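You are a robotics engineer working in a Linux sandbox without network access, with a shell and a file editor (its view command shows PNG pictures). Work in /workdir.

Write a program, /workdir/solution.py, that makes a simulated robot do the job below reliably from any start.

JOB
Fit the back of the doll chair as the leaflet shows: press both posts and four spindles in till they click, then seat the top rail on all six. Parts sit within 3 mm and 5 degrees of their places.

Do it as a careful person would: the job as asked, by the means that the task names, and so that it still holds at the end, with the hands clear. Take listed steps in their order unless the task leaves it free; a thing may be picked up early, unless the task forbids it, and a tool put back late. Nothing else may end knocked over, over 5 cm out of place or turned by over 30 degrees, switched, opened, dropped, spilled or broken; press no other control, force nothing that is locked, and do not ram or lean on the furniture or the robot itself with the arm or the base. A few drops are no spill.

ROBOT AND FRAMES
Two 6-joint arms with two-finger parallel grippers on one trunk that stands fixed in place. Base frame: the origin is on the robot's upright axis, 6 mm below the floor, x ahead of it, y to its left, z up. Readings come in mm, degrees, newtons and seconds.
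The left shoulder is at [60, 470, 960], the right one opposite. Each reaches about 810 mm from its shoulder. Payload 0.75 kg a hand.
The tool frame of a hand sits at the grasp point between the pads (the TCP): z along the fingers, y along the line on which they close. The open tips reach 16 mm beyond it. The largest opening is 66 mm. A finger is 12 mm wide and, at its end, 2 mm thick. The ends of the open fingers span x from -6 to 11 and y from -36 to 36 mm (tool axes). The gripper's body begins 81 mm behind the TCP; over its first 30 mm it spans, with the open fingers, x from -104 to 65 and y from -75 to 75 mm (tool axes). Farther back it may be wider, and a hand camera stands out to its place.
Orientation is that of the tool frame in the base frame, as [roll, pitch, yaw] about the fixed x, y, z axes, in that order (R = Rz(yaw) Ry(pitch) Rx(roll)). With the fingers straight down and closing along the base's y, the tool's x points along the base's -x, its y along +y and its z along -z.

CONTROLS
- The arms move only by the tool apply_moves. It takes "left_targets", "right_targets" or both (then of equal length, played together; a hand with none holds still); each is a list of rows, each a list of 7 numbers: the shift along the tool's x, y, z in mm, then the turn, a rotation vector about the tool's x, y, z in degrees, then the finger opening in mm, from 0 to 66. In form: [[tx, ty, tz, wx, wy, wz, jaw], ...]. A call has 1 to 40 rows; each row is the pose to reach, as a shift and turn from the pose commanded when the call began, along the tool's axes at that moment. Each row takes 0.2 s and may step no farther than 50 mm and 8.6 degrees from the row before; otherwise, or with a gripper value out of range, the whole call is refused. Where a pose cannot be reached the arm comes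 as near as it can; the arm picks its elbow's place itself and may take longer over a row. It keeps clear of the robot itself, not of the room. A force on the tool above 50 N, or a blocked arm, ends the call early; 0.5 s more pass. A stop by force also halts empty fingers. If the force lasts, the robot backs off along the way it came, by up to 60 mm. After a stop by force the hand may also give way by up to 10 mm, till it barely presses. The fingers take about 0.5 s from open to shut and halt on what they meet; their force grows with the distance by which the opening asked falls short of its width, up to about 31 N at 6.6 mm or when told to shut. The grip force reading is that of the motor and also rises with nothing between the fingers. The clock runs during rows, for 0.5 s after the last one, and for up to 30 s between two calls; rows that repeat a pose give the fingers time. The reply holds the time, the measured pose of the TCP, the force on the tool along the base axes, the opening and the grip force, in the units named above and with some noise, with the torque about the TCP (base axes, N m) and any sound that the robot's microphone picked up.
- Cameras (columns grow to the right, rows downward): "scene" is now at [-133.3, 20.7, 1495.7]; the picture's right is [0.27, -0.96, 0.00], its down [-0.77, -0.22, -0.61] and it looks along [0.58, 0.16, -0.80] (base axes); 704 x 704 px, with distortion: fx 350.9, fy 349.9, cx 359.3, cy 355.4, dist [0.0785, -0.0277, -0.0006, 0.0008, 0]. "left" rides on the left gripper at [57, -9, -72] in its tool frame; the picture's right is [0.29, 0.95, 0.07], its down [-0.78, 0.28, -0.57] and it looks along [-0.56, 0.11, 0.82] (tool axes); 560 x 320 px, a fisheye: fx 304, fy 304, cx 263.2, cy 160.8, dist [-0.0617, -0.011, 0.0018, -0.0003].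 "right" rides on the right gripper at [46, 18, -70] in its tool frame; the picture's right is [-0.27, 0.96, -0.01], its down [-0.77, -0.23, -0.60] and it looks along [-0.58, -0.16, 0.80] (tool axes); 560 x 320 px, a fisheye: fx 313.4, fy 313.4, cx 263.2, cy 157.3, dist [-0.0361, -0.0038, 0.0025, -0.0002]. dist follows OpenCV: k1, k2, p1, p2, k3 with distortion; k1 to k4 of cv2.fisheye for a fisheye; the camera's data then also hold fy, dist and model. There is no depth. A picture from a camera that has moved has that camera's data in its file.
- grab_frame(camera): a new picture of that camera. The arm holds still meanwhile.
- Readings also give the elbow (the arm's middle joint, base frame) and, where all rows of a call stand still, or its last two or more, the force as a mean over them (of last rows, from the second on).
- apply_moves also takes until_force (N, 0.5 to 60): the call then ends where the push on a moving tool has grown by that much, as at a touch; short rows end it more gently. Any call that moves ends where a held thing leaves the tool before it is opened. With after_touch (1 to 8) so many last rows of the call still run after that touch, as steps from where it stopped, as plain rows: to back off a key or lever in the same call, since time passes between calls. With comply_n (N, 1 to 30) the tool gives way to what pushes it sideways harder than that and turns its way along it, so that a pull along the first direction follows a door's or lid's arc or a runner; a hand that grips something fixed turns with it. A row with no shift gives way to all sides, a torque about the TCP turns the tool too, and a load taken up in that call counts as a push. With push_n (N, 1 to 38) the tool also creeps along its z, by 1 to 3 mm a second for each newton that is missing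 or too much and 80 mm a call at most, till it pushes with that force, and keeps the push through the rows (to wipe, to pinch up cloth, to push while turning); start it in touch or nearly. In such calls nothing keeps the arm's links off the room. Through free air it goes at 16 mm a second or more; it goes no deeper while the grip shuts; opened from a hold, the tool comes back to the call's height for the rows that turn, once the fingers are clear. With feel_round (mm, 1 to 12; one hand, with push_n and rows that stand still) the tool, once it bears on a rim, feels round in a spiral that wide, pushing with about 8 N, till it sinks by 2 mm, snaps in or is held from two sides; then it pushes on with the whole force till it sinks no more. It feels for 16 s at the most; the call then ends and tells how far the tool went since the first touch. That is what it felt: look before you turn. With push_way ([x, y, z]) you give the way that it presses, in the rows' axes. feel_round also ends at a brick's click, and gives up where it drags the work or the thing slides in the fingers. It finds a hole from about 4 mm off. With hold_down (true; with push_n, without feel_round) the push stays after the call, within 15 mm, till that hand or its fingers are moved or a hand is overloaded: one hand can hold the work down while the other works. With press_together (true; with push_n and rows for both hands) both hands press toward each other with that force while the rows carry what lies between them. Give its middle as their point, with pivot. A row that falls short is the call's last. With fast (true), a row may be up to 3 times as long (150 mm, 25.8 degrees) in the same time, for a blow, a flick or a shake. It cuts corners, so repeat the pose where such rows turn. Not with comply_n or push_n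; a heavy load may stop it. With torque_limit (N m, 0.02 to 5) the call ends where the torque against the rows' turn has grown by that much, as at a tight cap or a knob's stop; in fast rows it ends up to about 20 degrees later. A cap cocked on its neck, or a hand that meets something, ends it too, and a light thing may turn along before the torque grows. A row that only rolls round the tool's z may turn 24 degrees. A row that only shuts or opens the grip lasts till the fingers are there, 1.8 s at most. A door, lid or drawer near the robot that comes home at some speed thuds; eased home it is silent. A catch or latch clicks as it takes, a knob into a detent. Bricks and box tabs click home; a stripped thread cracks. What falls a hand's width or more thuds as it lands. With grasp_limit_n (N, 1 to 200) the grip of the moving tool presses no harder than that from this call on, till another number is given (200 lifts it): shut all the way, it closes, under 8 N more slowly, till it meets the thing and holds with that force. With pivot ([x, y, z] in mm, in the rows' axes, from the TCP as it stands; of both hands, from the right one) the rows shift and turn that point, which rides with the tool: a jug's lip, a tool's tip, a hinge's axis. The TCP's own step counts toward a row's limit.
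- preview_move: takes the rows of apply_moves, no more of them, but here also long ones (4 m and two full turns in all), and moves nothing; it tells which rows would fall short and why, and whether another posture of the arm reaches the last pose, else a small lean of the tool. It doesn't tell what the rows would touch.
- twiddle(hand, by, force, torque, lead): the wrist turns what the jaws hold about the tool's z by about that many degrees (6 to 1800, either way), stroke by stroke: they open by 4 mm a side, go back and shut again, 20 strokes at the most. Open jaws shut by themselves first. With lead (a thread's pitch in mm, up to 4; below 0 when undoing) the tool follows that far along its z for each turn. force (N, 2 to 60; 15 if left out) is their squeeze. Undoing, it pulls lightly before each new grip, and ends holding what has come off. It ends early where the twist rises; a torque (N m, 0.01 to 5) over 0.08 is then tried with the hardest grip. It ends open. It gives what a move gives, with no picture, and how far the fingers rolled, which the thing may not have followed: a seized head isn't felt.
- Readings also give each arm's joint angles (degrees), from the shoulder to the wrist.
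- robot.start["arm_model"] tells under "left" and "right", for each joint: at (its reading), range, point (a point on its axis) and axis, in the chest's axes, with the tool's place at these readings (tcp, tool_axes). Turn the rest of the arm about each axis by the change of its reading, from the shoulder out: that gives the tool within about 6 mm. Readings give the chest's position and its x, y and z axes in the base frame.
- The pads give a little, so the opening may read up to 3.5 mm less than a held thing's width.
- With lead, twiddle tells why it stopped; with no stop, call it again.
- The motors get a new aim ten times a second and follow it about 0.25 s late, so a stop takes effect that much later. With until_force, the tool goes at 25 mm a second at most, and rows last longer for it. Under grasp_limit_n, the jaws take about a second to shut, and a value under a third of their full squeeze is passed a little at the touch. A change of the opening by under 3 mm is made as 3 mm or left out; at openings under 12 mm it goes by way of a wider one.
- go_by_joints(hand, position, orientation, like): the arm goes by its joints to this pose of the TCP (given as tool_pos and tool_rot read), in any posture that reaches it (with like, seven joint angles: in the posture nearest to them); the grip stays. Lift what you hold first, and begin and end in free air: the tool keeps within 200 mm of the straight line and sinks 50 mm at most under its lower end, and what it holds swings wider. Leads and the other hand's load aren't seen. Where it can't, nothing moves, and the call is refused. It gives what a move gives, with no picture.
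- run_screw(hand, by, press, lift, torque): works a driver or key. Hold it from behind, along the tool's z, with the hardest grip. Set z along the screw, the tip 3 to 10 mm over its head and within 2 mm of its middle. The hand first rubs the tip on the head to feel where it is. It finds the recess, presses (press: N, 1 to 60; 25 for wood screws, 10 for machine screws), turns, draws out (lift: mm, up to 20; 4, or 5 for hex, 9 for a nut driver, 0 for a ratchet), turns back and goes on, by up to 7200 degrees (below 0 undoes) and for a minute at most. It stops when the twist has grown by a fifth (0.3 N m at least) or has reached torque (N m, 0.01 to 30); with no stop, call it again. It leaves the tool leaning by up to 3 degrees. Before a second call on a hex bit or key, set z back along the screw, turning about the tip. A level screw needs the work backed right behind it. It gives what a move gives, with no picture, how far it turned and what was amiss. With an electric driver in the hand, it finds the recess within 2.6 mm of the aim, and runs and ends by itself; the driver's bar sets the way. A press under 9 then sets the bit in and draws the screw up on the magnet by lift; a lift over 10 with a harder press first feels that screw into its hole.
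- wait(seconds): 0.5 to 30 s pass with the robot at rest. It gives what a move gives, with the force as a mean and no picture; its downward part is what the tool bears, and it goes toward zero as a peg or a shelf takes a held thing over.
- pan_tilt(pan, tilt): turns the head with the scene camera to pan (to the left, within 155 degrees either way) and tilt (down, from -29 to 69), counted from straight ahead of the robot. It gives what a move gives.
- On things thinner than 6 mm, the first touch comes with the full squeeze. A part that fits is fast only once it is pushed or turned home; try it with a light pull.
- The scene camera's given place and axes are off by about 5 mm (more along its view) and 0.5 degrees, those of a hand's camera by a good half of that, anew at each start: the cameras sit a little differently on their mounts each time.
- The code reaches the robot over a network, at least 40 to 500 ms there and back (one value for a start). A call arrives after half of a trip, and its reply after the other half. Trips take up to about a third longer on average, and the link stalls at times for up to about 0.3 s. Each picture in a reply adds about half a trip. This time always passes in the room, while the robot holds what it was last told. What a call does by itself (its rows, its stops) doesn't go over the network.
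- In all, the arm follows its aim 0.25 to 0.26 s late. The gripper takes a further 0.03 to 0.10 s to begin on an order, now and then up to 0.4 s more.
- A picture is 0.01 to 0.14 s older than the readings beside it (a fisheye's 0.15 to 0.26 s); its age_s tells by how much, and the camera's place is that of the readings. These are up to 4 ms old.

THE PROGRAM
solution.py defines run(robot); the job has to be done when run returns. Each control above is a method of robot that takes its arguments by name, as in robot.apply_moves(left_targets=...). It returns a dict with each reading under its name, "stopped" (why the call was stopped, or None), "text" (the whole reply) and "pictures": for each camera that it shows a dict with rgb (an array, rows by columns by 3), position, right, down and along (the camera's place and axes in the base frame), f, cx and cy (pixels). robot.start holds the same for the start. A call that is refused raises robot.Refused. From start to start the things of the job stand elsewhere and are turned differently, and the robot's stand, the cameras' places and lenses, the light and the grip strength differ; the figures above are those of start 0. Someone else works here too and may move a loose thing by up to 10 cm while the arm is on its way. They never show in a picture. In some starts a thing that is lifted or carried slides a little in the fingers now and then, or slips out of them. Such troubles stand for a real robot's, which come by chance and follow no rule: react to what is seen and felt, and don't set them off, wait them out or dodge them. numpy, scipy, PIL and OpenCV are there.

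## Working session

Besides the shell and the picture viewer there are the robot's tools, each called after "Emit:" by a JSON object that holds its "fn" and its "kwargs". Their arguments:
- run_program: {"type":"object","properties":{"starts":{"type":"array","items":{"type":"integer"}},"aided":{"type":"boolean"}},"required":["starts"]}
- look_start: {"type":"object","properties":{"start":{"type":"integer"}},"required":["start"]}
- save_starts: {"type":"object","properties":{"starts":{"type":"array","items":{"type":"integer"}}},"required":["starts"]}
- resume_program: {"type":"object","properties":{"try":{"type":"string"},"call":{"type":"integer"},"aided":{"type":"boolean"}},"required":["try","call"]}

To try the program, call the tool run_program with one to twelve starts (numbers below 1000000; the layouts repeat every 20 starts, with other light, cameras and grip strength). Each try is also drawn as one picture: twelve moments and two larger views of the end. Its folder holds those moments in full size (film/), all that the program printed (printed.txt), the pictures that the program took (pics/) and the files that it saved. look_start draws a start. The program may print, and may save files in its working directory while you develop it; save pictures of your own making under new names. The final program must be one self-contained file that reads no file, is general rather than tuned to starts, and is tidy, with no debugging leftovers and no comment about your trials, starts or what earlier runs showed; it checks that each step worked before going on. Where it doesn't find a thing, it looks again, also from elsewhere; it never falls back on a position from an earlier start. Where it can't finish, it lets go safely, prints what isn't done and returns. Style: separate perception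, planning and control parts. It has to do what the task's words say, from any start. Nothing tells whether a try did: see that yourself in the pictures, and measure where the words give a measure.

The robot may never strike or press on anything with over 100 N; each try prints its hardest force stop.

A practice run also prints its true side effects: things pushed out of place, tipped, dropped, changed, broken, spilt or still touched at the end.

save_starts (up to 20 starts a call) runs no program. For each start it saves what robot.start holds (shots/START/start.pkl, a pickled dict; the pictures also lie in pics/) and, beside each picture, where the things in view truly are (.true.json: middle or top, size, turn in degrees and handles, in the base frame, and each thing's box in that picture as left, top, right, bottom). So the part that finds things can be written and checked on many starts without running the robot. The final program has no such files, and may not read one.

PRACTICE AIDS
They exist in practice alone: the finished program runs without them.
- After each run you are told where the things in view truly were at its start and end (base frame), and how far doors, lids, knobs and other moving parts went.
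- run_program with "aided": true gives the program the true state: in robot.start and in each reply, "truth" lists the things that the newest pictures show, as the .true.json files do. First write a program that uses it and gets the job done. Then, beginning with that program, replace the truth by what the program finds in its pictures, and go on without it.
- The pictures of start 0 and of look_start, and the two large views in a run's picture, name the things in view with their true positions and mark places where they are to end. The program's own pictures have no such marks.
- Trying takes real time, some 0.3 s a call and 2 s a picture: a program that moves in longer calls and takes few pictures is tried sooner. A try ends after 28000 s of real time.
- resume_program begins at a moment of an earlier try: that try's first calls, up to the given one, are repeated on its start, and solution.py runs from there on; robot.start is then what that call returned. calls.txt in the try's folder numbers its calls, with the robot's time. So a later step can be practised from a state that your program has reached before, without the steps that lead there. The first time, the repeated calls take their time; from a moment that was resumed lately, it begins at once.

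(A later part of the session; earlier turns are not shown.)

```bash
cd /workdir && cat src/55_search.py src/70_arm.py
```

```text
# ======================================================================================
# Perception, part 4: finding things whose places aren't known
# ======================================================================================


class Search:
    """Slides silhouettes over a picture to get first guesses, and lets the fitter choose among them."""

    TILE, BORDER = 64, 300

    def __init__(self, world, camera):
        self.world, self.camera, self.picture = world, camera, world.pictures[camera]
        self.eye, self.board = world.pose(camera + " camera"), world.pose("board")
        self.size = sized(np.linalg.norm(self.board[:3, 0]))

    def on_level(self, pixel, height):
        """The point at this height that the pixel shows, or None."""
        ray = self.eye[:3, :3] @ self.picture.rays([pixel])[0]
        far = (height - self.eye[2, 3]) / min(ray[2], -1e-6)
        return self.eye[:3, 3] + ray * far if 120 < far < 1400 else None

    def outlines(self, clouds, pose):
        view = inverse(self.eye) @ pose
        return [cv2.convexHull(self.picture.project(carry(view, cloud)).astype(np.float32))[:, 0] for cloud in clouds]

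    @staticmethod
    def drawn(outlines, corner, size):
        mask = np.zeros(size[::-1], np.uint8)
        for outline in outlines:
            cv2.fillConvexPoly(mask, np.round((outline - corner) * 8).astype(np.int32), 1, shift=3)
        return mask

    def slide(self, padded, outlines, reach):
        """Shifts a silhouette by up to reach pixels till the likeness is high inside it and low round it.

        Gives the difference between the two, and the shift.
        """
        corners = np.vstack(outlines).astype(int)
        low, high = corners.min(axis=0) - 5, corners.max(axis=0) + 6
        (left, top), (right, bottom) = low + self.BORDER - reach, high + self.BORDER + reach
        if min(left, top, padded.shape[1] - right, padded.shape[0] - bottom) < 0:
            return 0.0, np.zeros(2)
        mask = self.drawn(outlines, low, high - low)
        ring = cv2.dilate(mask, np.ones((9, 9), np.uint8)) - mask
        template = (mask / mask.sum() - ring / ring.sum()).astype(np.float32)
        _, score, _, best = cv2.minMaxLoc(cv2.matchTemplate(padded[top:bottom, left:right], template, cv2.TM_CCORR))
        return score, np.subtract(best, reach)

    def sweep(self, likeness, clouds, lies, plausible=lambda point, margin: True):
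        """Scores and poses for the clouds. lies: pairs of a height and a turn; the level place is searched for."""
        half, padded, found = self.TILE // 2, np.pad(likeness.astype(np.float32), self.BORDER), []
        for column, row in itertools.product(*(range(half, size + half, self.TILE) for size in self.picture.size)):
            if (likeness[row - half:row + half, column - half:column + half] > 0.6).sum() < 20:
                continue
            anchors = {height: self.on_level((column, row), height) for height in dict(lies)}
            anchors = {height: at for height, at in anchors.items() if at is not None and plausible(at, 110)}
            for height, turn in lies:
                if height in anchors:
                    score, moved = self.slide(padded, self.outlines(clouds, shift(*anchors[height]) @ turn), half)
                    anchor = self.on_level(moved + (column, row), height) if score > 0.25 else None
                    if anchor is not None and plausible(anchor, 15):
                        found.append((score, shift(*anchor) @ turn))
        return found

    @staticmethod
    def best_of(found):
        found = sorted(found, key=lambda entry: -entry[0])
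        return [guess for score, guess in found[:6] if score > max(0.25, 0.8 * found[0][0])]

    def choose(self, trials, sought):
        """Fits each supposed world and takes over the best one. Gives its number, or None."""
        fits = {number: fit for number, trial in enumerate(trials) if (fit := trial.match(self.camera, sought))}
        best = max(fits, key=lambda number: fits[number].merit, default=None)
        if best is not None:
            vars(self.world).update(vars(trials[best]))
        return best

    def find_kit(self, known_height):
        """Finds the board by the seat and the parts that ride with it. Tells whether it did."""
        world, parts = self.world, self.world.fixed_parts()
        clouds = [SEAT.corners] + [carry(world.relative(part.name, "board"), part.shape.wire(40))
                                   for part in parts if part.shape.kind == PAINT]
        heights = [self.board[2, 3]] if known_height else range(740, 1000, 25)
        lies = [(height, turn_z(yaw) @ self.size) for height in heights for yaw in range(-48, 49, 6)]
        trials = []
        for pose in self.best_of(self.sweep(self.picture.likeness(PAINT), clouds, lies)):
            trials.append(copy.copy(world))
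            trials[-1].link("board", None, pose, (5, 5, 0.5, 0, 0, 3, 0.002))
            if not known_height:
                trials[-1].loosen_along("board", (*50 * unit(carry(inverse(pose), self.eye[:3, 3])), 0, 0, 0, 0))
        found = self.choose(trials, {part.name for part in parts} | {"seat"}) is not None
        if found and not known_height:  # one picture can't tell a larger kit from a nearer one
            world.loosen_along("board", 0.02 * np.r_[-carry(inverse(world.pose("board")), self.eye[:3, 3]), 0, 0, 0, 1])
        return found

    def unexplained(self, part):
        """The likeness of the picture to the part, damped where other known things are."""
        world, likeness = self.world, self.picture.likeness(part.shape.kind)
        outlines = [self.outlines([body.shape.wire(40)], world.pose(frame) @ place)[0]
                    for body, frame, place in world.solids()
                    if body.name != part.name and body.shape.kind == part.shape.kind]
        known = cv2.dilate(self.drawn(outlines, 0, self.picture.size), np.ones((3, 3), np.uint8))
        return np.where(known, 0.4 * likeness, likeness)

    def find_part(self, part, near, radius):
        """Finds a part in one of its places, or lying about within radius of near. Tells whether it did."""
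        world, likeness, clouds = self.world, self.unexplained(part), [part.shape.wire(40)]
        back = inverse(self.board)

        def plausible(point, margin):
            point, level = carry(back, [point]), carry(back, point)[2]
            under = [block for block in SUPPORTS if abs(block.corners[:, 2].max() - level) < 1]
            return (np.linalg.norm((point - carry(back, near))[0, :2]) < radius + margin
                    and min(block.distance(point) for block in under) < margin
                    and min(BOARD.distance(point + UP), LEAFLET_SPACE.distance(point + 30 * UP)) > -margin)

        lies = [(carry(self.board, level * UP)[2], turn_z(yaw) @ self.size @ lie)
                for level in (0, STAND_Z, BOARD_Z, TABLE_Z) for lie in LIES[part.shape] for yaw in range(0, 180, 6)]
        guesses = [(back @ pose, None) for pose in self.best_of(self.sweep(likeness, clouds, lies, plausible))]
        if part.shape is not RAIL:  # a silhouette hardly tells a stick's ends apart
            swap = inverse(LIES[part.shape][0]) @ turn_z(180) @ LIES[part.shape][0]
            guesses += [(pose @ swap, None) for pose, _ in guesses]
        guesses += [(place.pose, place) for place in world.free_places(part.shape, STANDS + HOLES + [CREST])]
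        trials = [copy.copy(world) for _ in guesses]
        for trial, (pose, place) in zip(trials, guesses):
            trial.put(part, "board", pose, (0.5, 0.5, 2, 1, 1, 0) if place else (5, 5, 0.3, 0.3, 0.3, 4),
                      about=shift(*carry(pose, part.middle)))
        best = self.choose(trials, {part.name})
        if best is not None:
            part.place, part.leeway, part.measured = guesses[best][1], (8, 8, 6, 6, 6, 6), False
        return best is not None

    def find_held(self, part):
        """Finds a part that has slid or swung far between the fingers of this camera's hand. Tells whether it did."""
        pose, trials = self.world.relative(part.name, self.camera), []
        lengthwise = unit(pose[:3, 1 if part.shape is RAIL else 2])
        for swing, slid in itertools.product(range(-75, 76, 25), range(-45, 46, 15)):
            guess = shift(*PINCH) @ turn_y(swing) @ shift(*(slid * lengthwise - PINCH)) @ pose
            trials.append(copy.copy(self.world))
            trials[-1].put(part, self.camera, guess, part.leeway, about=shift(*PINCH))
        return self.choose(trials, {part.name}) is not None


def set_out_kit(world):
    """Enters the chair and the sticks in their stands, and gives all parts. Board and rail remain to be found."""
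    world.link("board", None, np.eye(4), np.zeros(7))
    world.link("chair", "board", np.eye(4), (0.4, 0.4, 0, 0, 0, 0.15), about=shift(z=BOARD_Z))
    for number, stand in enumerate(STANDS):
        part = Part(f"post {number + 1}" if stand.shape is POST else f"spindle {number - 1}", stand.shape)
        world.put_in_place(part, stand, stand.pose, 0.15)
    return world.parts + [Part("top rail", RAIL)]


# ======================================================================================
# Control, part 1: one arm
# ======================================================================================


class Trouble(Exception):
    """A step didn't go as planned."""


class Arm:
    """Drives an arm by its joints and makes up for the lag of its soft, sticky joints."""

    GIVE = np.array([0.1, 0.31, 0.13, 0.0, 0.0, 0.0])  # degrees for each N m

    def __init__(self, side, start, call):
        self.side, self.call, self.kinematics = side, call, Kinematics(side)
        self.read(start)
        self.command, self.jaw, self.command_known = self.q, min(self.gap, 66.0), False
        self.lag = np.array([(0, 0.2), (0, 1.1), (0.3, 0.6), (0, 0.3), (0.25, 0.35), (0, 0.3)])
        self.lag_covariance = np.array([np.eye(2) * s ** 2 for s in (0.1, 0.5, 0.3, 0.1, 0.2, 0.1)])

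    def read(self, reply):
        side = self.side
        self.tool = shift(*reply[side + "_tool_pos"])
        self.tool[:3, :3] = Rotation.from_euler("xyz", reply[side + "_tool_rot"], degrees=True).as_matrix()
        coarse, fine = np.delete(reply[side + "_joint angles"], 2), self.kinematics.joints(self.tool)
        self.q = coarse if fine is None or np.abs(fine - coarse).max() > 3 else fine
        self.gap = reply[side + "_finger_gap"]
        self.force = np.array(reply.get(side + "_mean force", reply[side + "_contact_force"]))

    def jump(self, q):
        """Goes to a posture by the robot's own means, which also makes the commanded pose known."""
        tool = self.kinematics.tool(q)
        reply = self.call("go_by_joints", hand=self.side, position=tool[:3, 3].tolist(),
                          orientation=Rotation.from_matrix(tool[:3, :3]).as_euler("xyz", degrees=True).tolist(),
                          like=np.insert(q, 2, 0).tolist())
        self.finish(reply, q)
        self.command_known = True

    def finish(self, reply, command):
        self.command = command
        if reply["stopped"]:
            self.command, self.command_known = self.q - self.droop(self.q), False
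            raise Trouble(reply["stopped"])

    def play(self, commands):
        """Commands a row for each posture."""
        for first in range(0, len(commands), 40):
            chunk = commands[first:first + 40]
            back = inverse(self.kinematics.tool(self.command))
            rows = [to_twist(back @ self.kinematics.tool(q)).tolist() + [float(self.jaw)] for q in chunk]
            self.finish(self.call("apply_moves", **{self.side + "_targets": rows}), chunk[-1])

    def steps(self, start, goal):
        """Postures up to goal that are each within one row of the one before."""
        step = to_twist(inverse(self.kinematics.tool(start)) @ self.kinematics.tool(goal))
        if np.linalg.norm(step[:3]) < 48 and np.linalg.norm(step[3:]) < 7.5 and np.abs(goal - start).max() < 14:
            return [goal]
        return self.steps(start, (start + goal) / 2) + self.steps((start + goal) / 2, goal)

    def droop(self, q):
        """How far the joints would rest from their command if they had no friction."""
        return self.lag[:, 0] + (0, 1.0 + 0.018 * q[1], 0, 0, 0, 0)

    def follow(self, path, touching=False):
        """Passes through the postures, each commanded ahead by the lag that is to be expected there."""
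        start, last, lag, commands = self.q, self.q, self.q - self.command, [self.command]
        for q in path:
            middle, friction = self.droop(q), self.lag[:, 1]
            way = np.clip(np.clip((middle - lag) / friction, -1, 1) + (q - last) / 0.06, -1, 1)
            lag, last = middle - way * friction, q
            commands += self.steps(commands[-1], q - lag)
        self.play(commands[1:] + commands[-1:])
        if not touching:
            self.learn_lag(way, np.abs(self.q - start).max())

    def learn_lag(self, way, travel):
        """A small Kalman filter for each joint's droop and friction."""
        self.lag_covariance[:, 0, 0] += np.array([0.02, 0.06, 0.05, 0.03, 0.05, 0.03]) ** 2 * (0.5 + travel / 3)
        for joint in np.flatnonzero(np.abs(way) == 1):
            slope, covariance = np.array([1, -way[joint]]), self.lag_covariance[joint]
            noise = (0.12, 0.12, 0.15, 0.5, 0.2, 0.5)[joint]
            gain = covariance @ slope / (slope @ covariance @ slope + noise ** 2)
            miss = (self.q - self.command - self.droop(self.q))[joint] + way[joint] * self.lag[joint, 1]
            self.lag[joint] += gain * np.clip(miss, -1, 1)
            covariance -= np.outer(gain, slope @ covariance)
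        self.lag_covariance[:, 1, 1] += 0.02 ** 2
        self.lag[:, 1] = np.clip(self.lag[:, 1], 0.05, 3.0)

    def glide(self, postures, pace, touching=False):
        """Moves through the postures at pace degrees a row, easing in and out."""
        postures = np.array([self.q, *postures])
        weights = (1, 1, 0.8, 0.35, 0.6, 0.35)
        along = np.r_[0, np.cumsum(np.abs(np.diff(postures, axis=0) * weights).max(axis=1) + 1e-6)]
        ease = np.cumsum(np.minimum(0.2 * 2.0 ** np.arange(500), pace))
        ease = ease[ease < along[-1] / 2]
        stations = np.r_[ease, along[-1] / 2, along[-1] - ease[::-1], along[-1]]
        self.follow(np.array([np.interp(stations, along, column) for column in postures.T]).T, touching)

    def sink(self, depth):
        """Lowers the tool by the shoulder alone, so that the other joints' friction can't spoil the aim."""
        rise = self.kinematics.jacobian(self.q, self.tool[:3, 3])[2, 1]
        self.glide([self.q - (0, depth / rise, 0, 0, 0, 0)], 0.25, touching=True)

    def lean(self, change, push):
        """Presses down with about push newtons while the joints turn by change; with neither, it relaxes."""
        lag = self.droop(self.q) - np.clip(change / 0.1, -1, 1) * self.lag[:, 1]
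        torques = -push * np.degrees(self.kinematics.jacobian(self.q, self.tool[:3, 3])[2]) / 1000
        commands = self.steps(self.command, self.q + change - lag + self.GIVE * torques)
        self.play(commands + commands[-1:] * 2)

    def relax(self):
        self.lean(np.zeros(6), 0.0)

    def grip(self, jaw):
        self.jaw = min(jaw, 66.0)
        self.play([self.command] * 2)
```

```bash
cd /workdir && cat src/60_plan.py
```

```text
# ======================================================================================
# Planning, part 1: reach, clearance and routes
# ======================================================================================


class Bundle:
    """Several solids, each as points on it and as the planes round it."""

    def __init__(self, solids):
        clouds = [carry(pose, self.wire(shape)) for shape, pose in solids]
        planes = [shape.planes @ inverse(pose) for shape, pose in solids]
        self.points = np.vstack([np.vstack(clouds).T, np.ones(sum(map(len, clouds)))]).astype(np.float32)
        self.planes = np.vstack(planes)
        self.point_starts = np.cumsum([0, *map(len, clouds)])[:-1]
        self.plane_ends = np.cumsum([*map(len, planes)])[:-1]

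    @staticmethod
    @lru_cache(maxsize=None)
    def wire(shape):
        return shape.wire(max(12.0, np.ptp(shape.wire(1e3), axis=0).max() / 10))

    def distances(self, other, pose):
        """From each of these solids to each point of the other bundle, which stands at pose."""
        heights = (self.planes @ pose).astype(np.float32) @ other.points
        return np.array([part.max(axis=0) for part in np.split(heights, self.plane_ends)])

    def gaps(self, other, pose):
        """From each of these solids to the other bundle."""
        mine = np.minimum.reduceat(other.distances(self, inverse(pose)).min(axis=0), self.point_starts)
        return np.minimum(mine, self.distances(other, pose).min(axis=1))


@lru_cache(maxsize=None)
def finger_pair(gap):
    return Bundle([(finger, shift(y=sign * gap / 2)) for sign, finger in FINGERS.items()])


def strain(q):
    """How ill a posture suits fine work: near full stretch, a straight wrist or a joint's end."""
    return (3 * ramp(-q[2], -55, -22) ** 2 + 3 * ramp(-q[4], -28, -5) ** 2 + 2 * ramp(q[2], 140, 166) ** 2
            + ramp(np.abs(q[[3, 5]]).max(), 80, 168) ** 2 + 3 * ramp(q[1], 58, 68.5) ** 2)


class Room:
    """One arm as it is now known, and what it has to keep clear of."""

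    FREE = 22.0
    SWEEP = np.array([12.0, 12.0, 8.0, 3.0, 5.0, 2.0])  # mm that a degree of each joint may move the arm
    WAYS = unit(np.array([way for way in itertools.product((-1, 0, 1), repeat=3) if any(way)]))

    def __init__(self, world, side, leave_out=(), extra=()):
        self.side, self.kinematics = side, world.arms[side].kinematics
        self.base, self.play = world.pose(side + " base"), world.relative(side, side + " joints")
        self.offsets = world.state[world.slots[side + " joints"]]
        self.body = Bundle([(block, np.eye(4)) for block in HAND_BLOCKS]
                           + [(HAND_CAMERA, world.relative(side + " camera", side))])
        self.forearm = Bundle([(FOREARM, np.eye(4))])
        self.gap, held = round(world.arms[side].gap), world.held_by(side)
        self.load = held and Bundle([(held.shape, world.relative(held.name, side))])
        leave_out = {*leave_out, side + " hand", side + " fingers", held and held.name}
        solids = [(body.name, body.shape, world.pose(frame) @ place) for body, frame, place in world.solids()]
        solids += [("table", block, world.pose("board")) for block in (BOARD, TABLE, LEAFLET_SPACE)]
        solids += [("robot", block, np.eye(4)) for block in ROBOT_BLOCKS]
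        solids = [solid for solid in solids if solid[0] not in leave_out] + list(extra)
        self.names = [solid[0] for solid in solids]
        self.obstacles = Bundle([solid[1:] for solid in solids])

    def tool(self, q):
        """The true pose of the tool at these joint readings."""
        return self.base @ self.kinematics.tool(q + self.offsets) @ self.play

    def joints(self, tool):
        """The joint readings at which the tool truly has this pose, or None."""
        q = self.kinematics.joints(inverse(self.base) @ tool @ inverse(self.play))
        return q - self.offsets if q is not None and self.kinematics.allows(q - self.offsets) else None

    def line(self, start, goal, spacing=5.0):
        """The postures along a straight move of the tool, as far as it can be reached."""
        step, postures = to_twist(inverse(start) @ goal), []
        count = int(max(np.linalg.norm(step[:3]) / spacing, np.linalg.norm(step[3:]) / 3)) + 1
        for share in np.arange(1, count + 1) / count:
            q = self.joints(start @ from_twist(step * share))
            if q is None:
                break
            postures.append(q)
        return postures

    def gaps(self, q, gap):
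        """From each obstacle to the fingers, and to the rest of the arm less a margin."""
        tool, elbow = self.tool(q), self.base @ self.kinematics.frames(q + self.offsets)[1]
        return np.array([self.obstacles.gaps(finger_pair(gap), tool),
                         np.minimum(self.obstacles.gaps(self.body, tool) - 6,
                                    self.obstacles.gaps(self.forearm, elbow) - 12)])

    def clearance(self, q):
        least = self.gaps(q, self.gap).min()
        return min(least, self.obstacles.gaps(self.load, self.tool(q)).min()) if self.load else least

    def visit(self, tools, gap, spare=1.0):
        """What it costs to work through these tool poses: the strain and a risk for each obstacle, or None.

        spare: the share of their usual distance from their ends that the joints have to keep.
        """
        postures = []
        for tool in tools:
            postures.append(self.joints(tool))
            if postures[-1] is None or not self.kinematics.allows(postures[-1], spare * Kinematics.SPARE):
                return None
        if np.ptp(postures, axis=0).max() > 70:
            return None
        gaps = np.min([self.gaps(q, gap) for q in postures], axis=0)
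        risk = np.where(gaps < -0.5, np.inf, 6 * np.exp(-np.abs(gaps) / 3) + np.exp(-np.abs(gaps) / 12))
        return np.mean([strain(q) for q in postures]) + strain(postures[0]), risk.sum(axis=0)

    def is_free(self, start, goal, tight):
        """Whether the joints can go straight; near the tight (place, clearance) ends less room will do."""
        length, gone = np.abs(goal - start) @ self.SWEEP + 1e-6, 0.0
        while gone < length:
            q = start + (goal - start) * gone / length
            place = self.tool(q)[:3, 3]
            need = min(self.FREE, *(room - 2 + 0.15 * np.linalg.norm(place - end) for end, room in tight))
            spare = self.clearance(q) - need
            if spare < 0:
                return False
            gone += max(12.0, 1.5 * spare)
        return True

    def ways_out(self, q):
        """Postures that may lead away from q: step by step toward more room, and up or back from there."""
        steps = [q]
        while len(steps) < 5 and self.clearance(steps[-1]) < 2 * self.FREE:
            near = [self.joints(shift(*20 * way) @ self.tool(steps[-1])) for way in self.WAYS]
            steps.append(max((step for step in near if step is not None), key=self.clearance, default=q))
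        return steps[1:] + [self.joints(shift(z=up) @ self.tool(steps[k]) @ shift(z=-back))
                            for k in {0, len(steps) - 1}
                            for up, back in ((40, 0), (110, 0), (0, 60), (60, 60), (140, 70))]

    def shortest(self, nodes, tight):
        """The shortest free way from the first node to the second, or None."""
        lengths = np.linalg.norm((nodes[:, None] - nodes) * self.SWEEP, axis=2) + 60
        checked = set()
        while True:
            _, before = dijkstra(lengths, indices=0, return_predecessors=True)
            if before[1] < 0:
                return None
            way = [1]
            while way[0] != 0:
                way.insert(0, before[way[0]])
            for a, b in zip(way, way[1:]):
                if (a, b) not in checked and not self.is_free(nodes[a], nodes[b], tight):
                    lengths[a, b] = lengths[b, a] = np.inf
                    break
                checked.add((a, b))
            else:
                return list(nodes[way[1:]])

    def route(self, start, goal, rounds):
        """A short free way through the joints' space, as the postures after start, or None.

        Each further round scatters more postures to go by, and asks for less room near the ends.
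        """
        stations = self.ways_out(start) + self.ways_out(goal)
        stations += [start + (goal - start) * share + np.array([0, -rise, fold, 0, 0, 0])
                     for share in (0, 0.3, 0.7, 1) for rise, fold in ((12, 0), (28, 0), (25, 22), (45, 22))]
        for number in range(rounds):
            tight = [(self.tool(q)[:3, 3], min(self.clearance(q), 24 - 4 * number)) for q in (start, goal)]
            stations = [q for q in stations
                        if q is not None and self.kinematics.allows(q) and self.is_free(q, q, tight)]
            if way := self.shortest(np.array([start, goal, *stations]), tight):
                return way
            stations += [q + np.random.default_rng().normal(0, spread / self.SWEEP)
                         for q in (start, goal) for spread in np.geomspace(10, 200, 24)]
        return None


# ======================================================================================
# Planning, part 2: grasps, their order, and where the other hand watches from
# ======================================================================================

SIDES = ("left", "right")
OTHER = {"left": "right", "right": "left"}
OPEN_GAP = {POST: 38, SPINDLE: 36, RAIL: 46}
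TENON_GAP, EDGEWISE_GAP = 20, 58
LIFT = 38.0

# grasp: the pose of the point PINCH between the fingers in the part's frame; place: where the part is to go.
Step = namedtuple("Step", "cost part side grasp place")


def tool_for(part_pose, grasp):
    return rigid(part_pose @ grasp) @ shift(*-PINCH)


def opening(part, grasp):
    """How far the fingers are opened on their way to a grasp."""
    if part.shape is not RAIL and part.place not in STANDS:
        return TENON_GAP if part.place in HOLES else OPEN_GAP[part.shape] - 10
    return EDGEWISE_GAP if abs(grasp[2, 1]) > 0.5 else OPEN_GAP[part.shape]


def taking(tool):
    """The tool's poses for picking a part up: at it, before it, and lifted."""
    return [tool, shift(z=15) @ tool @ shift(z=-55), shift(z=LIFT) @ tool]


def fitting(tool, shape):
    """The tool's poses for fitting a part: home, before it with the part, and drawn back without."""
    back = -unit(tool[:3, 2] * [1, 1, 0])
    before = shift(*(15 * back + 40 * UP)) if shape is RAIL else shift(*(60 * back + (TENON + 22) * UP))
    return [tool, before @ tool, tool @ shift(z=-55)]


def placing(tool, place):
    """The tool's poses for bringing a part to any place: there, before it with the part, and drawn back without."""
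    there, before, lifted = taking(tool)
    return fitting(tool, place.shape) if place.final else [there, lifted, before]


def on_shoulder(tool, stick, height):
    """The tool, shifted so that its fingers' lower corners are this high over an upright stick's upper shoulder."""
    corner = carry(stick, (0, 0, STICK)) + height * UP + unit(tool[:3, 2] * [1, 1, 0])
    return shift(*(corner - carry(tool, FINGER_CORNER))) @ tool


def fitting_headings(side):
    return np.array([-10, 0, 7, 14, 21, 30, 42, 55]) * (-1 if side == "left" else 1)


def room_to_work(world, side, *leave_out, extra=()):
    """The room of one arm once the other one has made way."""
    return Room(world, side, {OTHER[side] + " hand", OTHER[side] + " fingers", *leave_out}, extra)


def cheapest(steps):
    return min((step for step in steps if step.cost < np.inf), key=lambda step: step.cost, default=None)


class Choices:
    """Ways to make one visit; what they cost depends on which obstacles are there by then."""

    def __init__(self, room, visits):
        visits = {key: visit for key, visit in visits.items() if visit}
        self.names, self.keys = room.names, list(visits)
        self.strains = np.array([visit[0] for visit in visits.values()])
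        self.risks = np.array([visit[1] for visit in visits.values()])

    def best(self, absent=()):
        if not self.keys:
            return np.inf, None
        costs = self.strains + self.risks[:, [name not in absent for name in self.names]].sum(axis=1)
        return costs.min(), self.keys[costs.argmin()]


class StickPlanner:
    """Chooses the next stick, hole, hand and grasp so that the fingers still fit in for the last one."""

    GRIPS = list(itertools.product((56, 72, 83), (22, 30, 38, 46, 56)))

    def __init__(self, world, parts):
        self.world, self.parts, self.shape = world, parts, parts[0].shape
        self.holes = world.free_places(self.shape, HOLES)
        later = [(hole, self.shape, world.pose("chair") @ hole.pose) for hole in self.holes]
        self.rooms = {side: room_to_work(world, side, extra=later) for side in SIDES}
        for method in ("takings", "fittings", "taking_cost", "fitting_cost", "best_step"):
            setattr(self, method, lru_cache(maxsize=None)(getattr(self, method)))

    @staticmethod
    def grasp(grip, heading):
        return shift(z=grip[0]) @ attitude(heading, grip[1])

    def takings(self, side, grip, part):
        room, pose = self.rooms[side], self.world.pose(part.name)
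        toward = bearing(-carry(inverse(pose), room.kinematics.shoulder))
        return Choices(room, {heading: room.visit(taking(tool_for(pose, self.grasp(grip, heading))),
                                                  OPEN_GAP[self.shape])
                              for heading in toward + np.array([-50, -30, -15, 0, 15, 30, 50])})

    def fittings(self, side, grip, hole):
        room, pose = self.rooms[side], self.world.pose("chair") @ hole.pose
        return Choices(room, {heading: room.visit(fitting(tool_for(pose, self.grasp(grip, heading)), self.shape),
                                                  round(2 * self.shape.shaft_radius + 4))
                              for heading in fitting_headings(side)})

    def taking_cost(self, side, grip, part, parts):
        return self.takings(side, grip, part).best({other.name for other in self.parts if other not in parts})

    def fitting_cost(self, side, grip, hole, holes):
        return self.fittings(side, grip, hole).best(holes | {part.name for part in self.parts})[0]

    def best_step(self, parts, holes):
        """The first step of the cheapest way to put these parts into these holes."""
        best = Step(np.inf if parts else 0.0, None, None, None, None)
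        for part, hole in itertools.product(self.parts, self.holes):
            if part not in parts or hole not in holes:
                continue
            rest = min(self.best_step(parts - {part}, holes - {hole}).cost, 100.0 * len(parts))
            for side, grip in itertools.product(SIDES, self.GRIPS):
                cost, heading = self.taking_cost(side, grip, part, parts - {part})
                cost += rest + (grip[0] - 56) / 25 + ((grip[1] - 48) / 22) ** 2
                if cost < best.cost:
                    cost += self.fitting_cost(side, grip, hole, holes)
                if cost < best.cost:
                    best = Step(cost, part, side, self.grasp(grip, heading), hole)
        return best

    def next_step(self):
        return cheapest([self.best_step(frozenset(self.parts), frozenset(self.holes))])


def best_grasp(room, pose, grasps, tools, gap, spare=1.0):
    """The cost of the best of these grasps on a part at pose, and that grasp."""
    cost, index = Choices(room, {index: room.visit(tools(tool_for(pose, grasp)), gap, spare)
                                 for index, grasp in enumerate(grasps) if (pose @ grasp)[2, 2] < 0.1}).best()
    return cost, grasps[index or 0]


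def plan_pressing(world, stick):
    """The step that brings a hand to the upper tenon of a stick that stands loose in its hole, or None."""
    pose, steps = world.pose(stick.name), []
    for side in SIDES:
        grasps = [inverse(pose) @ on_shoulder(attitude(heading, dip), pose, 3) @ shift(*PINCH)
                  for heading in bearing(world.pose("chair")[:3, 0]) + fitting_headings(side) for dip in (30, 40, 50)]
        cost, grasp = best_grasp(room_to_work(world, side, stick.name), pose, grasps, taking, TENON_GAP)
        steps.append(Step(cost, stick, side, grasp, stick.place))
    return cheapest(steps)


def rail_holds(makeshift):
    """Ways to hold the rail, each as how ill it suits the seating and the grasps that are alike to the hand.

    makeshift: whether to add those that are only good for getting it out of a tight spot.
    """
    def by_faces(along, dip):
        return shift(0, -along, 27 - abs(along) / 10) @ attitude(90, dip)

    def by_edges(along, lean, roll):
        return shift(0, along, 17.5) @ attitude(lean, 0) @ turn_z(roll) @ shift(z=-4)

    holds = [(along / 8 + ((dip - 55) / 30) ** 2, by_faces(along, dip))
             for dip in range(18, 91, 8) for along in (0, 12, 24, 36)]
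    holds += [(np.inf, by_edges(*way)) for way in itertools.product((42, -42), range(-45, 46, 15), (90, -90))]
    cants = [np.eye(4)]
    if makeshift:
        cants += [shift(z=6) @ turn_x(cant) @ shift(z=-10) for cant in (12, -12)]
        holds += [(np.inf, by_faces(*way)) for way in itertools.product((-70, -50, -25, 50, 70), range(25, 116, 15))]
        holds += [(np.inf, by_edges(*way))
                  for way in itertools.product((-60, -20, 20, 60), range(-60, 61, 15), (90, -90))]
    return [(cost, [turn_z(turn) @ grasp @ cant for turn in (0, 180) for cant in cants]) for cost, grasp in holds]


def fallen_stick_holds(shape):
    """The same for a stick, with the very tips of the fingers, so that they clear what it lies on."""
    holds = []
    for height, dip, roll in itertools.product((22, 56, 70, 84), range(-60, 61, 12), (0, 180)):
        cosine, sine = cos_sin(abs(dip))
        depth = (shape.radius(height) - 5 * sine) / cosine
        tips = shift(z=depth + PINCH[2] - FINGER_CORNER[2]) @ turn_z(roll)
        holds.append((abs(height - 56) / 25,
                      [shift(z=height) @ attitude(heading, dip) @ tips for heading in range(0, 360, 30)]))
    return holds


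def plan_moving(world, part, holds, goals, spare):
    """The step that takes a part straight to a goal, or to a rest from which better grasps get it there."""
    rooms = {side: room_to_work(world, side, part.name) for side in SIDES}
    sides, (awkwardness, alikes) = np.repeat(SIDES, len(holds)).tolist(), zip(*holds * len(SIDES))

    def table(pose, tools=taking, gap=None):
        costs, grasps = zip(*(best_grasp(rooms[side], pose, alike, tools, gap or opening(part, alike[0]), spare)
                              for side, alike in zip(sides, alikes)))
        return np.array(costs), grasps

    take, grasps = table(world.pose(part.name))
    ahead = {goal: table(world.pose("chair") @ goal.pose, partial(placing, place=goal), 30)[0] + awkwardness
             for goal in goals}
    if take.min() < np.inf and (take + list(ahead.values())).min() > 8:
        rests = {rest: table(world.pose("chair") @ rest.pose)[0] for rest in world.free_places(part.shape, RESTS)}
        for _ in range(2):
            onward = np.min(list(ahead.values()), axis=0)
            ahead.update({rest: there + 5.5 + abs(rest.pose[1, 3]) / 30 + (there + onward).min()
                          for rest, there in rests.items()})
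    return cheapest(Step(cost, part, side, grasp, place)
                    for place, costs in ahead.items() for cost, side, grasp in zip(take + costs, sides, grasps))


def plan_step(world, parts):
    """What to do next about these parts of one shape, going by where they are now, or None."""
    standing = [part for part in parts if part.place in STANDS]
    for part in (part for part in parts if part not in standing):
        if part.shape is RAIL:
            step = (plan_moving(world, part, rail_holds(makeshift=False), [CREST], spare=1.0)
                    or plan_moving(world, part, rail_holds(makeshift=True), [CREST], spare=0.35))
        elif part.place in HOLES:
            step = plan_pressing(world, part)
        else:
            stands = world.free_places(part.shape, STANDS)
            step = plan_moving(world, part, fallen_stick_holds(part.shape), stands, spare=0.5)
        if step:
            return step
    return StickPlanner(world, standing).next_step() if standing else None


def plan_seating(world, side, places):
    """Of these places, the one that best suits the grasp as it has turned out, and the part's pose there."""
    room, part = room_to_work(world, side), world.held_by(side)
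    hold = world.relative(side, part.name)
    visits = {}
    for place in places:
        headings = fitting_headings(side) if place.final else np.arange(0, 360, 15)
        for turn in (0, 180) if part.shape is RAIL else headings + 90 - bearing(hold[:3, 1]):
            tool = rigid(world.pose("chair") @ place.pose @ turn_z(turn) @ hold)
            visits[place, turn] = room.visit(placing(tool, place), room.gap, spare=0.5)
    cost, best = Choices(room, visits).best()
    return (best[0], best[0].pose @ turn_z(best[1])) if cost < np.inf else None


def lookouts(world, room, target, distances, least):
    """Free postures from which a hand's camera sees the target between the open fingers."""
    lens = world.relative(room.side + " camera", room.side)[:3, 3]
    sight, toward = unit(np.array([5.0, 0.0, 17.0]) - lens), bearing(target - room.kinematics.shoulder)
    for heading, dip in itertools.product(toward + np.arange(-72, 73, 18), (32, 44, 58, 74)):
        for distance in distances:
            q = room.joints(shift(*target) @ attitude(heading, dip) @ shift(*-(lens + distance * sight)))
            if q is not None and strain(q) < 3 and room.gaps(q, 66).min() > least:
                yield q
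                break


def plan_watch(world, side, part, keep_free):
    """Postures from which the free hand would best measure the mates of a part against the chair, best first.

    keep_free: tool poses that the working hand is yet to take.
    """
    later = [("later", block, tool) for tool in keep_free for block in HAND_BLOCKS]
    room, slopes = Room(world, side, extra=later), world.slopes(part.name, "chair", part.mates)
    target = carry(world.pose(part.name), part.mates.mean(axis=0)) + (-15 if part.shape is RAIL else 25) * UP
    sought = {other.name for other in world.fixed_parts()} | {"seat", part.name}

    def cost(q):
        there = copy.copy(world)
        there.move_arm(side, q)
        left = there.fitter(side).foresee(sought, there.state, there.covariance)
        return world.doubt(slopes, left) * (1 + 0.05 * strain(q))

    return sorted(lookouts(world, room, target, (160, 185, 215, 250, 300, 360), 18), key=cost)


def plan_peering(world, side, target):
    """Postures from which a hand's camera has a free and easy view of a point from well above, best first."""
    room, lens = Room(world, side), world.relative(side + " camera", side)[:3, 3]
    former = world.pose(side + " camera")[:3, 3] - target

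    def cost(q):
        eye, back = carry(room.tool(q), lens), inverse(world.pose("chair"))
        hidden = SEAT.hides(carry(back, eye), carry(back, [target + 12 * UP]), 8)[0]
        return strain(q) + abs(q[3]) / 90 + 3 * hidden + 2 * (angle_between(eye - target, former) < 20)

    return sorted(lookouts(world, room, target, (260, 300, 350), 60), key=cost)
```

```bash
cd /workdir && cat src/80_job.py
```

```text
# ======================================================================================
# Control, part 2: moving and looking
# ======================================================================================


class Worker:
    """The robot's two arms and three cameras, tied to what is known of the world."""

    HOMES = {"left": shift(330, 340, 1110) @ attitude(-35, 65), "right": shift(330, -340, 1110) @ attitude(35, 65)}
    HEAD_TURNS = ((10, 45), (35, 45), (-25, 45), (5, 62))
    NOOKS = ((-10, 210), (-10, -200), (-140, 0), (110, 0), (-200, 230), (-200, -230), (0, 400), (0, -400))

    def __init__(self, robot):
        self.robot, self.clicked = robot, False
        self.arms = {side: Arm(side, robot.start, self.call) for side in SIDES}
        self.world = World(self.arms, robot.start["pictures"])

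    def call(self, control, **arguments):
        """Calls one of the robot's controls, unless a part has been dropped, and takes in readings and sounds."""
        self.check_holds()
        try:
            reply = getattr(self.robot, control)(**arguments)
        except self.robot.Refused as refusal:
            raise Trouble(f"{control} was refused: {refusal}") from refusal
        self.clicked |= bool(re.search(r"^heard.*(snap|click)", reply["text"], re.MULTILINE))
        if "left_tool_pos" in reply:
            for side, arm in self.arms.items():
                arm.read(reply)
                self.world.move_arm(side, arm.q)
        return reply

    def check_holds(self):
        for side, arm in self.arms.items():
            if arm.gap < 4 and (part := self.world.held_by(side)):
                self.world.lose(part)
                raise Trouble(f"{part.name} is not between the fingers")

    def travel(self, side, postures, rounds=1):
        """Goes through free air to the first of the postures to which there is a way. Tells whether there was one."""
        arm, room = self.arms[side], Room(self.world, side)
        for q in postures:
            route = q is not None and room.route(arm.q, q, rounds)
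            if route:
                arm.glide(route, 3.8)
                self.world.shake(side, 1.0)
                return True
        return False

    def travel_to(self, side, tool):
        if not self.travel(side, [Room(self.world, side).joints(tool)], rounds=4):
            raise Trouble(f"there is no free way for the {side} arm")

    def gets_home(self, side):
        arm = self.arms[side]
        home = arm.kinematics.joints(self.HOMES[side])
        return np.abs(arm.q - home).max() < 12 or self.travel(side, [home], rounds=4)

    def go_home(self, side):
        """Sends an arm home; if it is hemmed in, the other one goes first."""
        if not (self.gets_home(side) or (self.gets_home(OTHER[side]) and self.gets_home(side))):
            raise Trouble(f"the {side} arm is hemmed in")

    def make_way(self):
        """Sends both arms home, the higher one first."""
        for side in sorted(SIDES, key=lambda side: -self.world.pose(side)[2, 3]):
            self.go_home(side)

    def slide(self, side, tool, pace=1.2, touching=False):
        """Moves the tool in a straight line."""
        postures = Room(self.world, side).line(self.world.pose(side), tool)
        if not postures:
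            raise Trouble(f"the {side} arm is at the end of its reach")
        self.arms[side].glide(postures, pace, touching)
        self.world.shake(side, 2.0 if touching else 0.3)

    def back_off(self, side):
        self.slide(side, self.world.pose(side) @ shift(z=-55), 1.5)

    def settle(self, side, tool, points, tolerance, tries=8):
        """Corrects the arm till the points, given in the tool's frame, are level within tolerance."""
        q = Room(self.world, side).joints(tool)
        for attempt in range(tries):
            miss = carry(tool, points) - carry(self.world.pose(side), points)
            if q is None or (np.linalg.norm(miss[:, :2], axis=1).max() < tolerance * (1 + attempt / tries)
                             and np.abs(miss[:, 2]).max() < 1.6):
                break
            self.arms[side].follow([q])

    def photograph(self, camera):
        self.world.take_picture(camera, self.call("grab_frame", camera=camera)["pictures"][camera])

    def overview(self, leave_out=None):
        """Fits the kit as the head sees it. That view is always the same, so it counts only if it shows a change."""
        self.photograph("scene")
        world, trial = self.world, copy.copy(self.world)
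        fit = trial.match_kit("scene", leave_out)
        if np.abs(carry(trial.pose("board"), SEAT.corners) - carry(world.pose("board"), SEAT.corners)).max() > 3:
            vars(world).update(vars(trial))
        return fit

    def look(self, side, part=None):
        """Takes a picture from a hand and fits the kit, then the part. Gives the last fit."""
        self.photograph(side)
        fit = self.world.match_kit(side, part)
        if fit is False and self.overview(part) is False:
            raise Trouble("the chair is not where it was")
        return self.world.match_part(side, part) if part else fit

    def take_lookout(self, side, planner, *arguments):
        """Brings a free hand, wide open, to one of the planner's first postures that give a new view."""
        arm = self.arms[side]
        if arm.gap < 60:
            arm.grip(66)
        postures = [q for q in planner(self.world, side, *arguments) if np.abs(q - arm.q).max() > 10]
        return self.travel(side, postures[:4])

    def watch(self, side, part, keep_free=()):
        """Looks at a part's mates from where the free hand sees them best."""
        return self.look(side, part) if self.take_lookout(side, plan_watch, part, keep_free) else None

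    def peer_at(self, target, side=None):
        """Brings a hand's camera over a point, the nearer hand's if none is named. Gives the hand, or None."""
        side = side or min(SIDES, key=lambda side: np.linalg.norm(target - self.arms[side].kinematics.shoulder))
        self.go_home(OTHER[side])
        return side if self.take_lookout(side, plan_peering, target) else None

    def head_views(self):
        """Searches in pictures from the head, turned this way and that."""
        for turn in (None, *self.HEAD_TURNS):
            if turn:
                self.call("pan_tilt", pan=turn[0], tilt=turn[1])
                self.world.loosen("scene camera", (1, 1, 1, 0.1, 0.1, 0.1))
            self.photograph("scene")
            yield Search(self.world, "scene")

    def locate_kit(self, known_height):
        if not any(search.find_kit(known_height) for search in self.head_views()):
            raise Trouble("the chair is not to be seen")

    def locate(self, part):
        """Looks for a part from the head, and with a hand where the head saw it; failing that, in all nooks."""
        world = self.world

        def hints():
            if part in world.parts:
                yield carry(world.pose(part.name), part.middle), 40
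            self.make_way()
            for search in itertools.islice(self.head_views(), 2):
                if search.find_part(part, world.pose("board")[:3, 3], 600):
                    yield carry(world.pose(part.name), part.middle), 40
                    break
            for nook in self.NOOKS:
                yield carry(world.pose("board"), (*nook, BOARD_Z)), 220

        for target, radius in hints():
            side = self.peer_at(target)
            world.lose(part)
            if side and self.inspect(side, part, target, radius):
                return
        raise Trouble(f"{part.name} is not to be seen")

    def inspect(self, side, part, near, radius):
        """Searches a hand's view for a part and measures it again from elsewhere. Tells whether it is there."""
        self.look(side)
        if not Search(self.world, side).find_part(part, near, radius):
            return False
        side = self.peer_at(carry(self.world.pose(part.name), part.middle))
        part.measured = not side or self.look(side, part) is not False
        if not part.measured:
            self.world.lose(part)
        return part.measured


# ======================================================================================
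# Control, part 3: the job
# ======================================================================================


class Job(Worker):
    """Fits the posts, the spindles and the rail, one step at a time, each planned from how things are by then."""

    PATIENCE, MOST_STEPS = 8, 16
    PROUD = 1.3  # how high a stick stands in its hole before it clicks

    def __init__(self, robot):
        super().__init__(robot)
        for side in SIDES:
            self.world.match(side, {side + " fingers"})
        self.parts = set_out_kit(self.world)
        self.surveyed, self.step = False, Step(0.0, None, None, None, None)

    def survey(self):
        """Finds the kit from the head, then measures it, and each arm against it, with the hands' cameras."""
        world = self.world
        for side, arm in self.arms.items():
            arm.jump(arm.kinematics.joints(self.HOMES[side]))
        self.locate_kit(known_height=False)
        self.spot_loose_parts()
        for side in reversed(SIDES):
            for _ in range(3):
                if self.peer_at(world.pose("chair")[:3, 3], side):
                    self.photograph(side)
                    world.match(side, {side + " fingers"})
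                    if world.match_kit(side):
                        break
            else:
                raise Trouble(f"the {side} hand doesn't see the chair")
        self.surveyed = True

    def spot_loose_parts(self):
        """Checks in the head's latest picture that loose parts lie where they did, and searches it for the rest."""
        world = self.world
        for part in self.parts:
            if part in world.parts and not part.place and part not in map(world.held_by, SIDES):
                if copy.copy(world).match("scene", {part.name}) is False:
                    world.lose(part)
            if part not in world.parts:
                Search(world, "scene").find_part(part, world.pose("board")[:3, 3], 450)

    def review(self):
        """Makes sure from the head that nothing has been moved."""
        if not self.overview():
            self.make_way()
            if not self.overview():
                self.locate_kit(known_height=True)
        self.spot_loose_parts()

    def approach(self, step):
        """Brings the open fingers round a part, looking twice on the way."""
        world, side, part = self.world, step.side, step.part

        def poses():
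            return taking(tool_for(world.pose(part.name), step.grasp))

        def check():
            fit = self.look(side, part)
            if fit is False or (fit and part.shape is not RAIL and fit.found < 0.6 * fit.expected):
                world.lose(part)
                raise Trouble(f"{part.name} is not where it was")

        self.go_home(OTHER[side])
        self.arms[side].grip(opening(part, step.grasp))
        self.travel_to(side, poses()[1])
        check()
        self.slide(side, poses()[0] @ shift(z=-8), 1.8)
        check()
        self.slide(side, poses()[0])
        self.settle(side, poses()[0], [PINCH], 1.0, 4)

    def pick_up(self, side, part):
        world, arm = self.world, self.arms[side]
        arm.grip(0)
        world.put_in_hand(part, side)
        self.slide(side, shift(z=LIFT) @ world.pose(side), 0.8, touching=True)
        world.loosen("board", (0.3, 0.3, 0, 0, 0, 0.08, 0))
        self.look(side, part)
        if part.shape.distance(carry(world.relative(side, part.name), [PINCH]))[0] > 2:
            self.put_down(side)
            raise Trouble(f"{part.name} hung by the fingertips")

    def put_down(self, side):
        """Lowers the held part onto whatever is under it, and opens the hand."""
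        world, arm, room = self.world, self.arms[side], Room(self.world, side)
        way = room.line(world.pose(side), shift(z=-400) @ world.pose(side), 2.0)
        arm.glide([arm.q, *itertools.takewhile(lambda q: room.clearance(q) > -1, way)], 1.2, touching=True)
        world.lose(world.held_by(side))
        arm.grip(arm.gap + 14)

    def holding(self, side, seat, height, offset=(0, 0)):
        """The tool's pose that holds its part this high over the seat."""
        world = self.world
        return rigid(world.pose("chair") @ shift(*offset, height) @ seat
                     @ world.relative(side, world.held_by(side).name))

    def misses(self, part, seat):
        """How far the part's mates are from their places, in the chair's frame."""
        return carry(self.world.relative(part.name, "chair"), part.mates) - carry(seat, part.mates)

    def watch_held(self, side, place, seat):
        """Looks at the held part with the other hand, which keeps out of its way to the seat."""
        return self.watch(OTHER[side], self.world.held_by(side), placing(self.holding(side, seat, 0), place)[::2])

    def check_grasp(self, side, place, seat):
        """Sees how the part sits between the fingers, with the other hand's help if need be."""
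        part = self.world.held_by(side)
        if self.look(side, part) is False and not any(self.watch_held(side, place, seat) for _ in range(3)):
            part.measured = False
            raise Trouble(f"{part.name} has shifted between the fingers")

    def measure(self, side, place, seat):
        """Looks at the held part from several sides, till its mates are well known against the chair."""
        world, part = self.world, self.world.held_by(side)
        self.check_grasp(side, place, seat)
        for _ in range(4):
            self.watch_held(side, place, seat)
            if world.doubt(world.slopes(part.name, "chair", part.mates)) < (0.5 if place.final else 1.0):
                break

    def bring(self, side, place, seat):
        """Carries the held part to just over its seat."""
        self.go_home(OTHER[side])
        self.travel_to(side, placing(self.holding(side, seat, 0), place)[1])
        self.check_grasp(side, place, seat)
        self.slide(side, self.holding(side, seat, TENON + 8))

    def enter(self, side, place, seat):
        """Lowers the held part into its seat; if it lands on a rim, lifts it and aims again."""
        world, part = self.world, self.world.held_by(side)
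        for offset in ((0, 0), (0, 0), (0, 0), (1, 0), (-1, 0), (0, 1), (0, -1)):
            self.measure(side, place, seat)
            self.slide(side, self.holding(side, seat, TENON + 3, offset), 0.5)
            for _ in range(3):
                points = carry(world.relative(part.name, side), part.mates)
                self.settle(side, self.holding(side, seat, TENON + 3, offset), points, 0.5)
                self.look(OTHER[side], part)
                if np.linalg.norm(self.misses(part, seat)[:, :2] - offset, axis=1).max() < 0.9:
                    break
            self.arms[side].sink(self.misses(part, seat)[:, 2].mean() - TENON / 2)
            self.slide(side, self.holding(side, seat, 2.0, offset), 0.3, touching=True)
            self.look(OTHER[side], part)
            heights = self.misses(part, seat)[:, 2]
            if self.clicked or heights.max() < 7:
                return
            self.slide(side, shift(z=TENON + 5 - heights.min()) @ world.pose(side), 0.5, touching=True)
        raise Trouble(f"{part.name} doesn't go in")

    def press(self, side, tool, most):
        """Presses down harder and harder, keeping the tool over its place, till a click or a force of most."""
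        world, arm, room = self.world, self.arms[side], Room(self.world, side)
        for push in range(4, int(1.5 * most), 3):
            if self.clicked or world.pose(side)[2, 3] < tool[2, 3] - 4:
                break
            q = room.joints(shift(z=world.pose(side)[2, 3] - 1.5 - tool[2, 3]) @ tool)
            arm.lean(np.zeros(6) if q is None or arm.force[2] > 30 else q - arm.q, push)
            if arm.force[2] > most:
                break
        arm.relax()
        world.loosen("board", (0.3, 0.3, 0, 0, 0, 0.08, 0))
        world.loosen("chair", (0.3, 0.3, 0.1, 0.06, 0.06, 0.15))

    def press_on_shoulder(self, side, stick):
        """Takes a stick by its upper tenon, where the fingers can't slide down, and presses it home."""
        world, arm = self.world, self.arms[side]
        gap, start = arm.jaw, world.pose(side)
        for height in (2.5, 4.5, 6.5):
            tool = on_shoulder(start, world.pose(stick.name), height)
            self.slide(side, tool, 0.6)
            self.settle(side, tool, [FINGER_CORNER], 0.8, 5)
            arm.grip(0)
            on_tenon = 3 < arm.gap < 2 * stick.shape.tenon_radius + 2
            if on_tenon:
                self.press(side, shift(z=-height - 2) @ tool, 40)
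            arm.grip(gap)
            if on_tenon:
                return

    def let_go(self, side, place, seat):
        arm, part = self.arms[side], self.world.held_by(side)
        proud = self.PROUD if place in HOLES and not self.clicked else 0.0
        self.world.put_in_place(part, place, shift(z=proud) @ seat)
        arm.grip(arm.gap + (4.5 if place in HOLES else 14))

    def deliver(self, side, places):
        """Puts the held part into the best of these places, or aside if the grasp suits none of them."""
        world, part = self.world, self.world.held_by(side)
        if not part.measured:
            self.make_way()
            self.look(side)
            part.measured = Search(world, side).find_held(part)
        plan = (plan_seating(world, side, places)
                or plan_seating(world, side, world.free_places(part.shape, STANDS + RESTS)))
        if plan is None:
            raise Trouble(f"{part.name} sits too askew in the hand")
        place, seat = plan
        self.bring(side, place, seat)
        self.enter(side, place, seat)
        self.press(side, self.holding(side, seat, 0), 18 if place is CREST else 11 if place.final else 6)
        self.let_go(side, place, seat)

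    def secure(self, side, part):
        """Makes a stick click if it hasn't yet, takes the hand away and checks how the part sits."""
        if part.place in HOLES and not self.clicked and self.gets_home(OTHER[side]):
            self.press_on_shoulder(side, part)
        self.note_click()
        self.back_off(side)
        if part.place is CREST:
            part.fitted = self.rail_is_seated(part)
        if part.place.final and not part.fitted:
            raise Trouble(f"{part.name} hasn't gone home")

    def note_click(self):
        """A click shows that the stick at hand is home."""
        if self.clicked and self.step.place in HOLES:
            self.world.put_in_place(self.step.part, self.step.place, self.step.place.pose)
            self.step.part.fitted = True
        self.clicked = False

    def rail_is_seated(self, rail):
        """Measures with both hands how high the rail's ends are over the posts' shoulders."""
        world = self.world
        world.loosen(rail.name, (0.5, 0.5, 3, 2, 1, 0.3))
        seen = [self.watch(side, rail) for side in SIDES]
        heights = carry(world.relative(rail.name, "chair"), rail.mates)[:, 2] - STICK
        rail.measured = any(seen)
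        return rail.measured and heights.max() < 1.5

    def undone(self):
        return [part for part in self.parts if not part.fitted]

    def advance(self):
        """Does the next step for the kind of part whose turn it is."""
        parts = [part for part in self.undone() if part.shape is self.undone()[0].shape]
        if not self.surveyed:
            self.survey()
        self.review()
        if not any(map(self.world.held_by, SIDES)):
            for part in parts:
                if not part.measured:
                    self.locate(part)
            step = plan_step(self.world, parts)
            if step is None:
                for part in parts:
                    part.measured = part.place is not None
                raise Trouble(f"no hand can get at {parts[0].name} and bring it to its place")
            self.step = step
            self.approach(step)
            if step.part.place not in HOLES:
                self.pick_up(step.side, step.part)
        self.clicked = False
        if self.world.held_by(self.step.side):
            self.deliver(self.step.side, [self.step.place])
        self.secure(self.step.side, self.step.part)

    def recover(self):
        """Gets the hands into free air after a trouble."""
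        world = self.world
        self.note_click()
        for side, arm in self.arms.items():
            arm.relax()
            if not world.held_by(side) and arm.jaw == 0:
                arm.grip(arm.gap + 8)
            if Room(world, side).clearance(arm.q) < 15:
                if world.held_by(side):
                    self.slide(side, shift(z=LIFT) @ world.pose(side), 0.8, touching=True)
                else:
                    self.back_off(side)
            if not arm.command_known:
                arm.jump(arm.command)

    def persist(self, action, *arguments):
        """Carries out an action, and after a trouble recovers and starts it anew. Tells whether it got through."""
        for attempt in range(self.PATIENCE):
            try:
                if attempt:
                    self.recover()
                action(*arguments)
                return True
            except (Trouble, ArithmeticError, ValueError, cv2.error) as trouble:
                print(f"Trouble: {trouble}.")
        return False

    def empty_hands(self, get_rid):
        for side in filter(self.world.held_by, SIDES):
            get_rid(side)
            self.back_off(side)

    def give_up(self):
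        """Puts what is still in a hand back into a stand or onto the seat; failing that, down where it is."""
        self.persist(self.recover)
        if not self.persist(self.empty_hands, partial(self.deliver, places=[])):
            self.persist(self.empty_hands, self.put_down)

    def work(self):
        for _ in range(self.MOST_STEPS):
            if self.undone() and not self.persist(self.advance):
                self.give_up()
                break
        self.persist(self.make_way)
        left = ", ".join(part.name for part in self.undone())
        print(f"Not fitted: {left}." if left else "All six sticks have clicked home and the top rail is seated.")


def run(robot):
    Job(robot).work()
```

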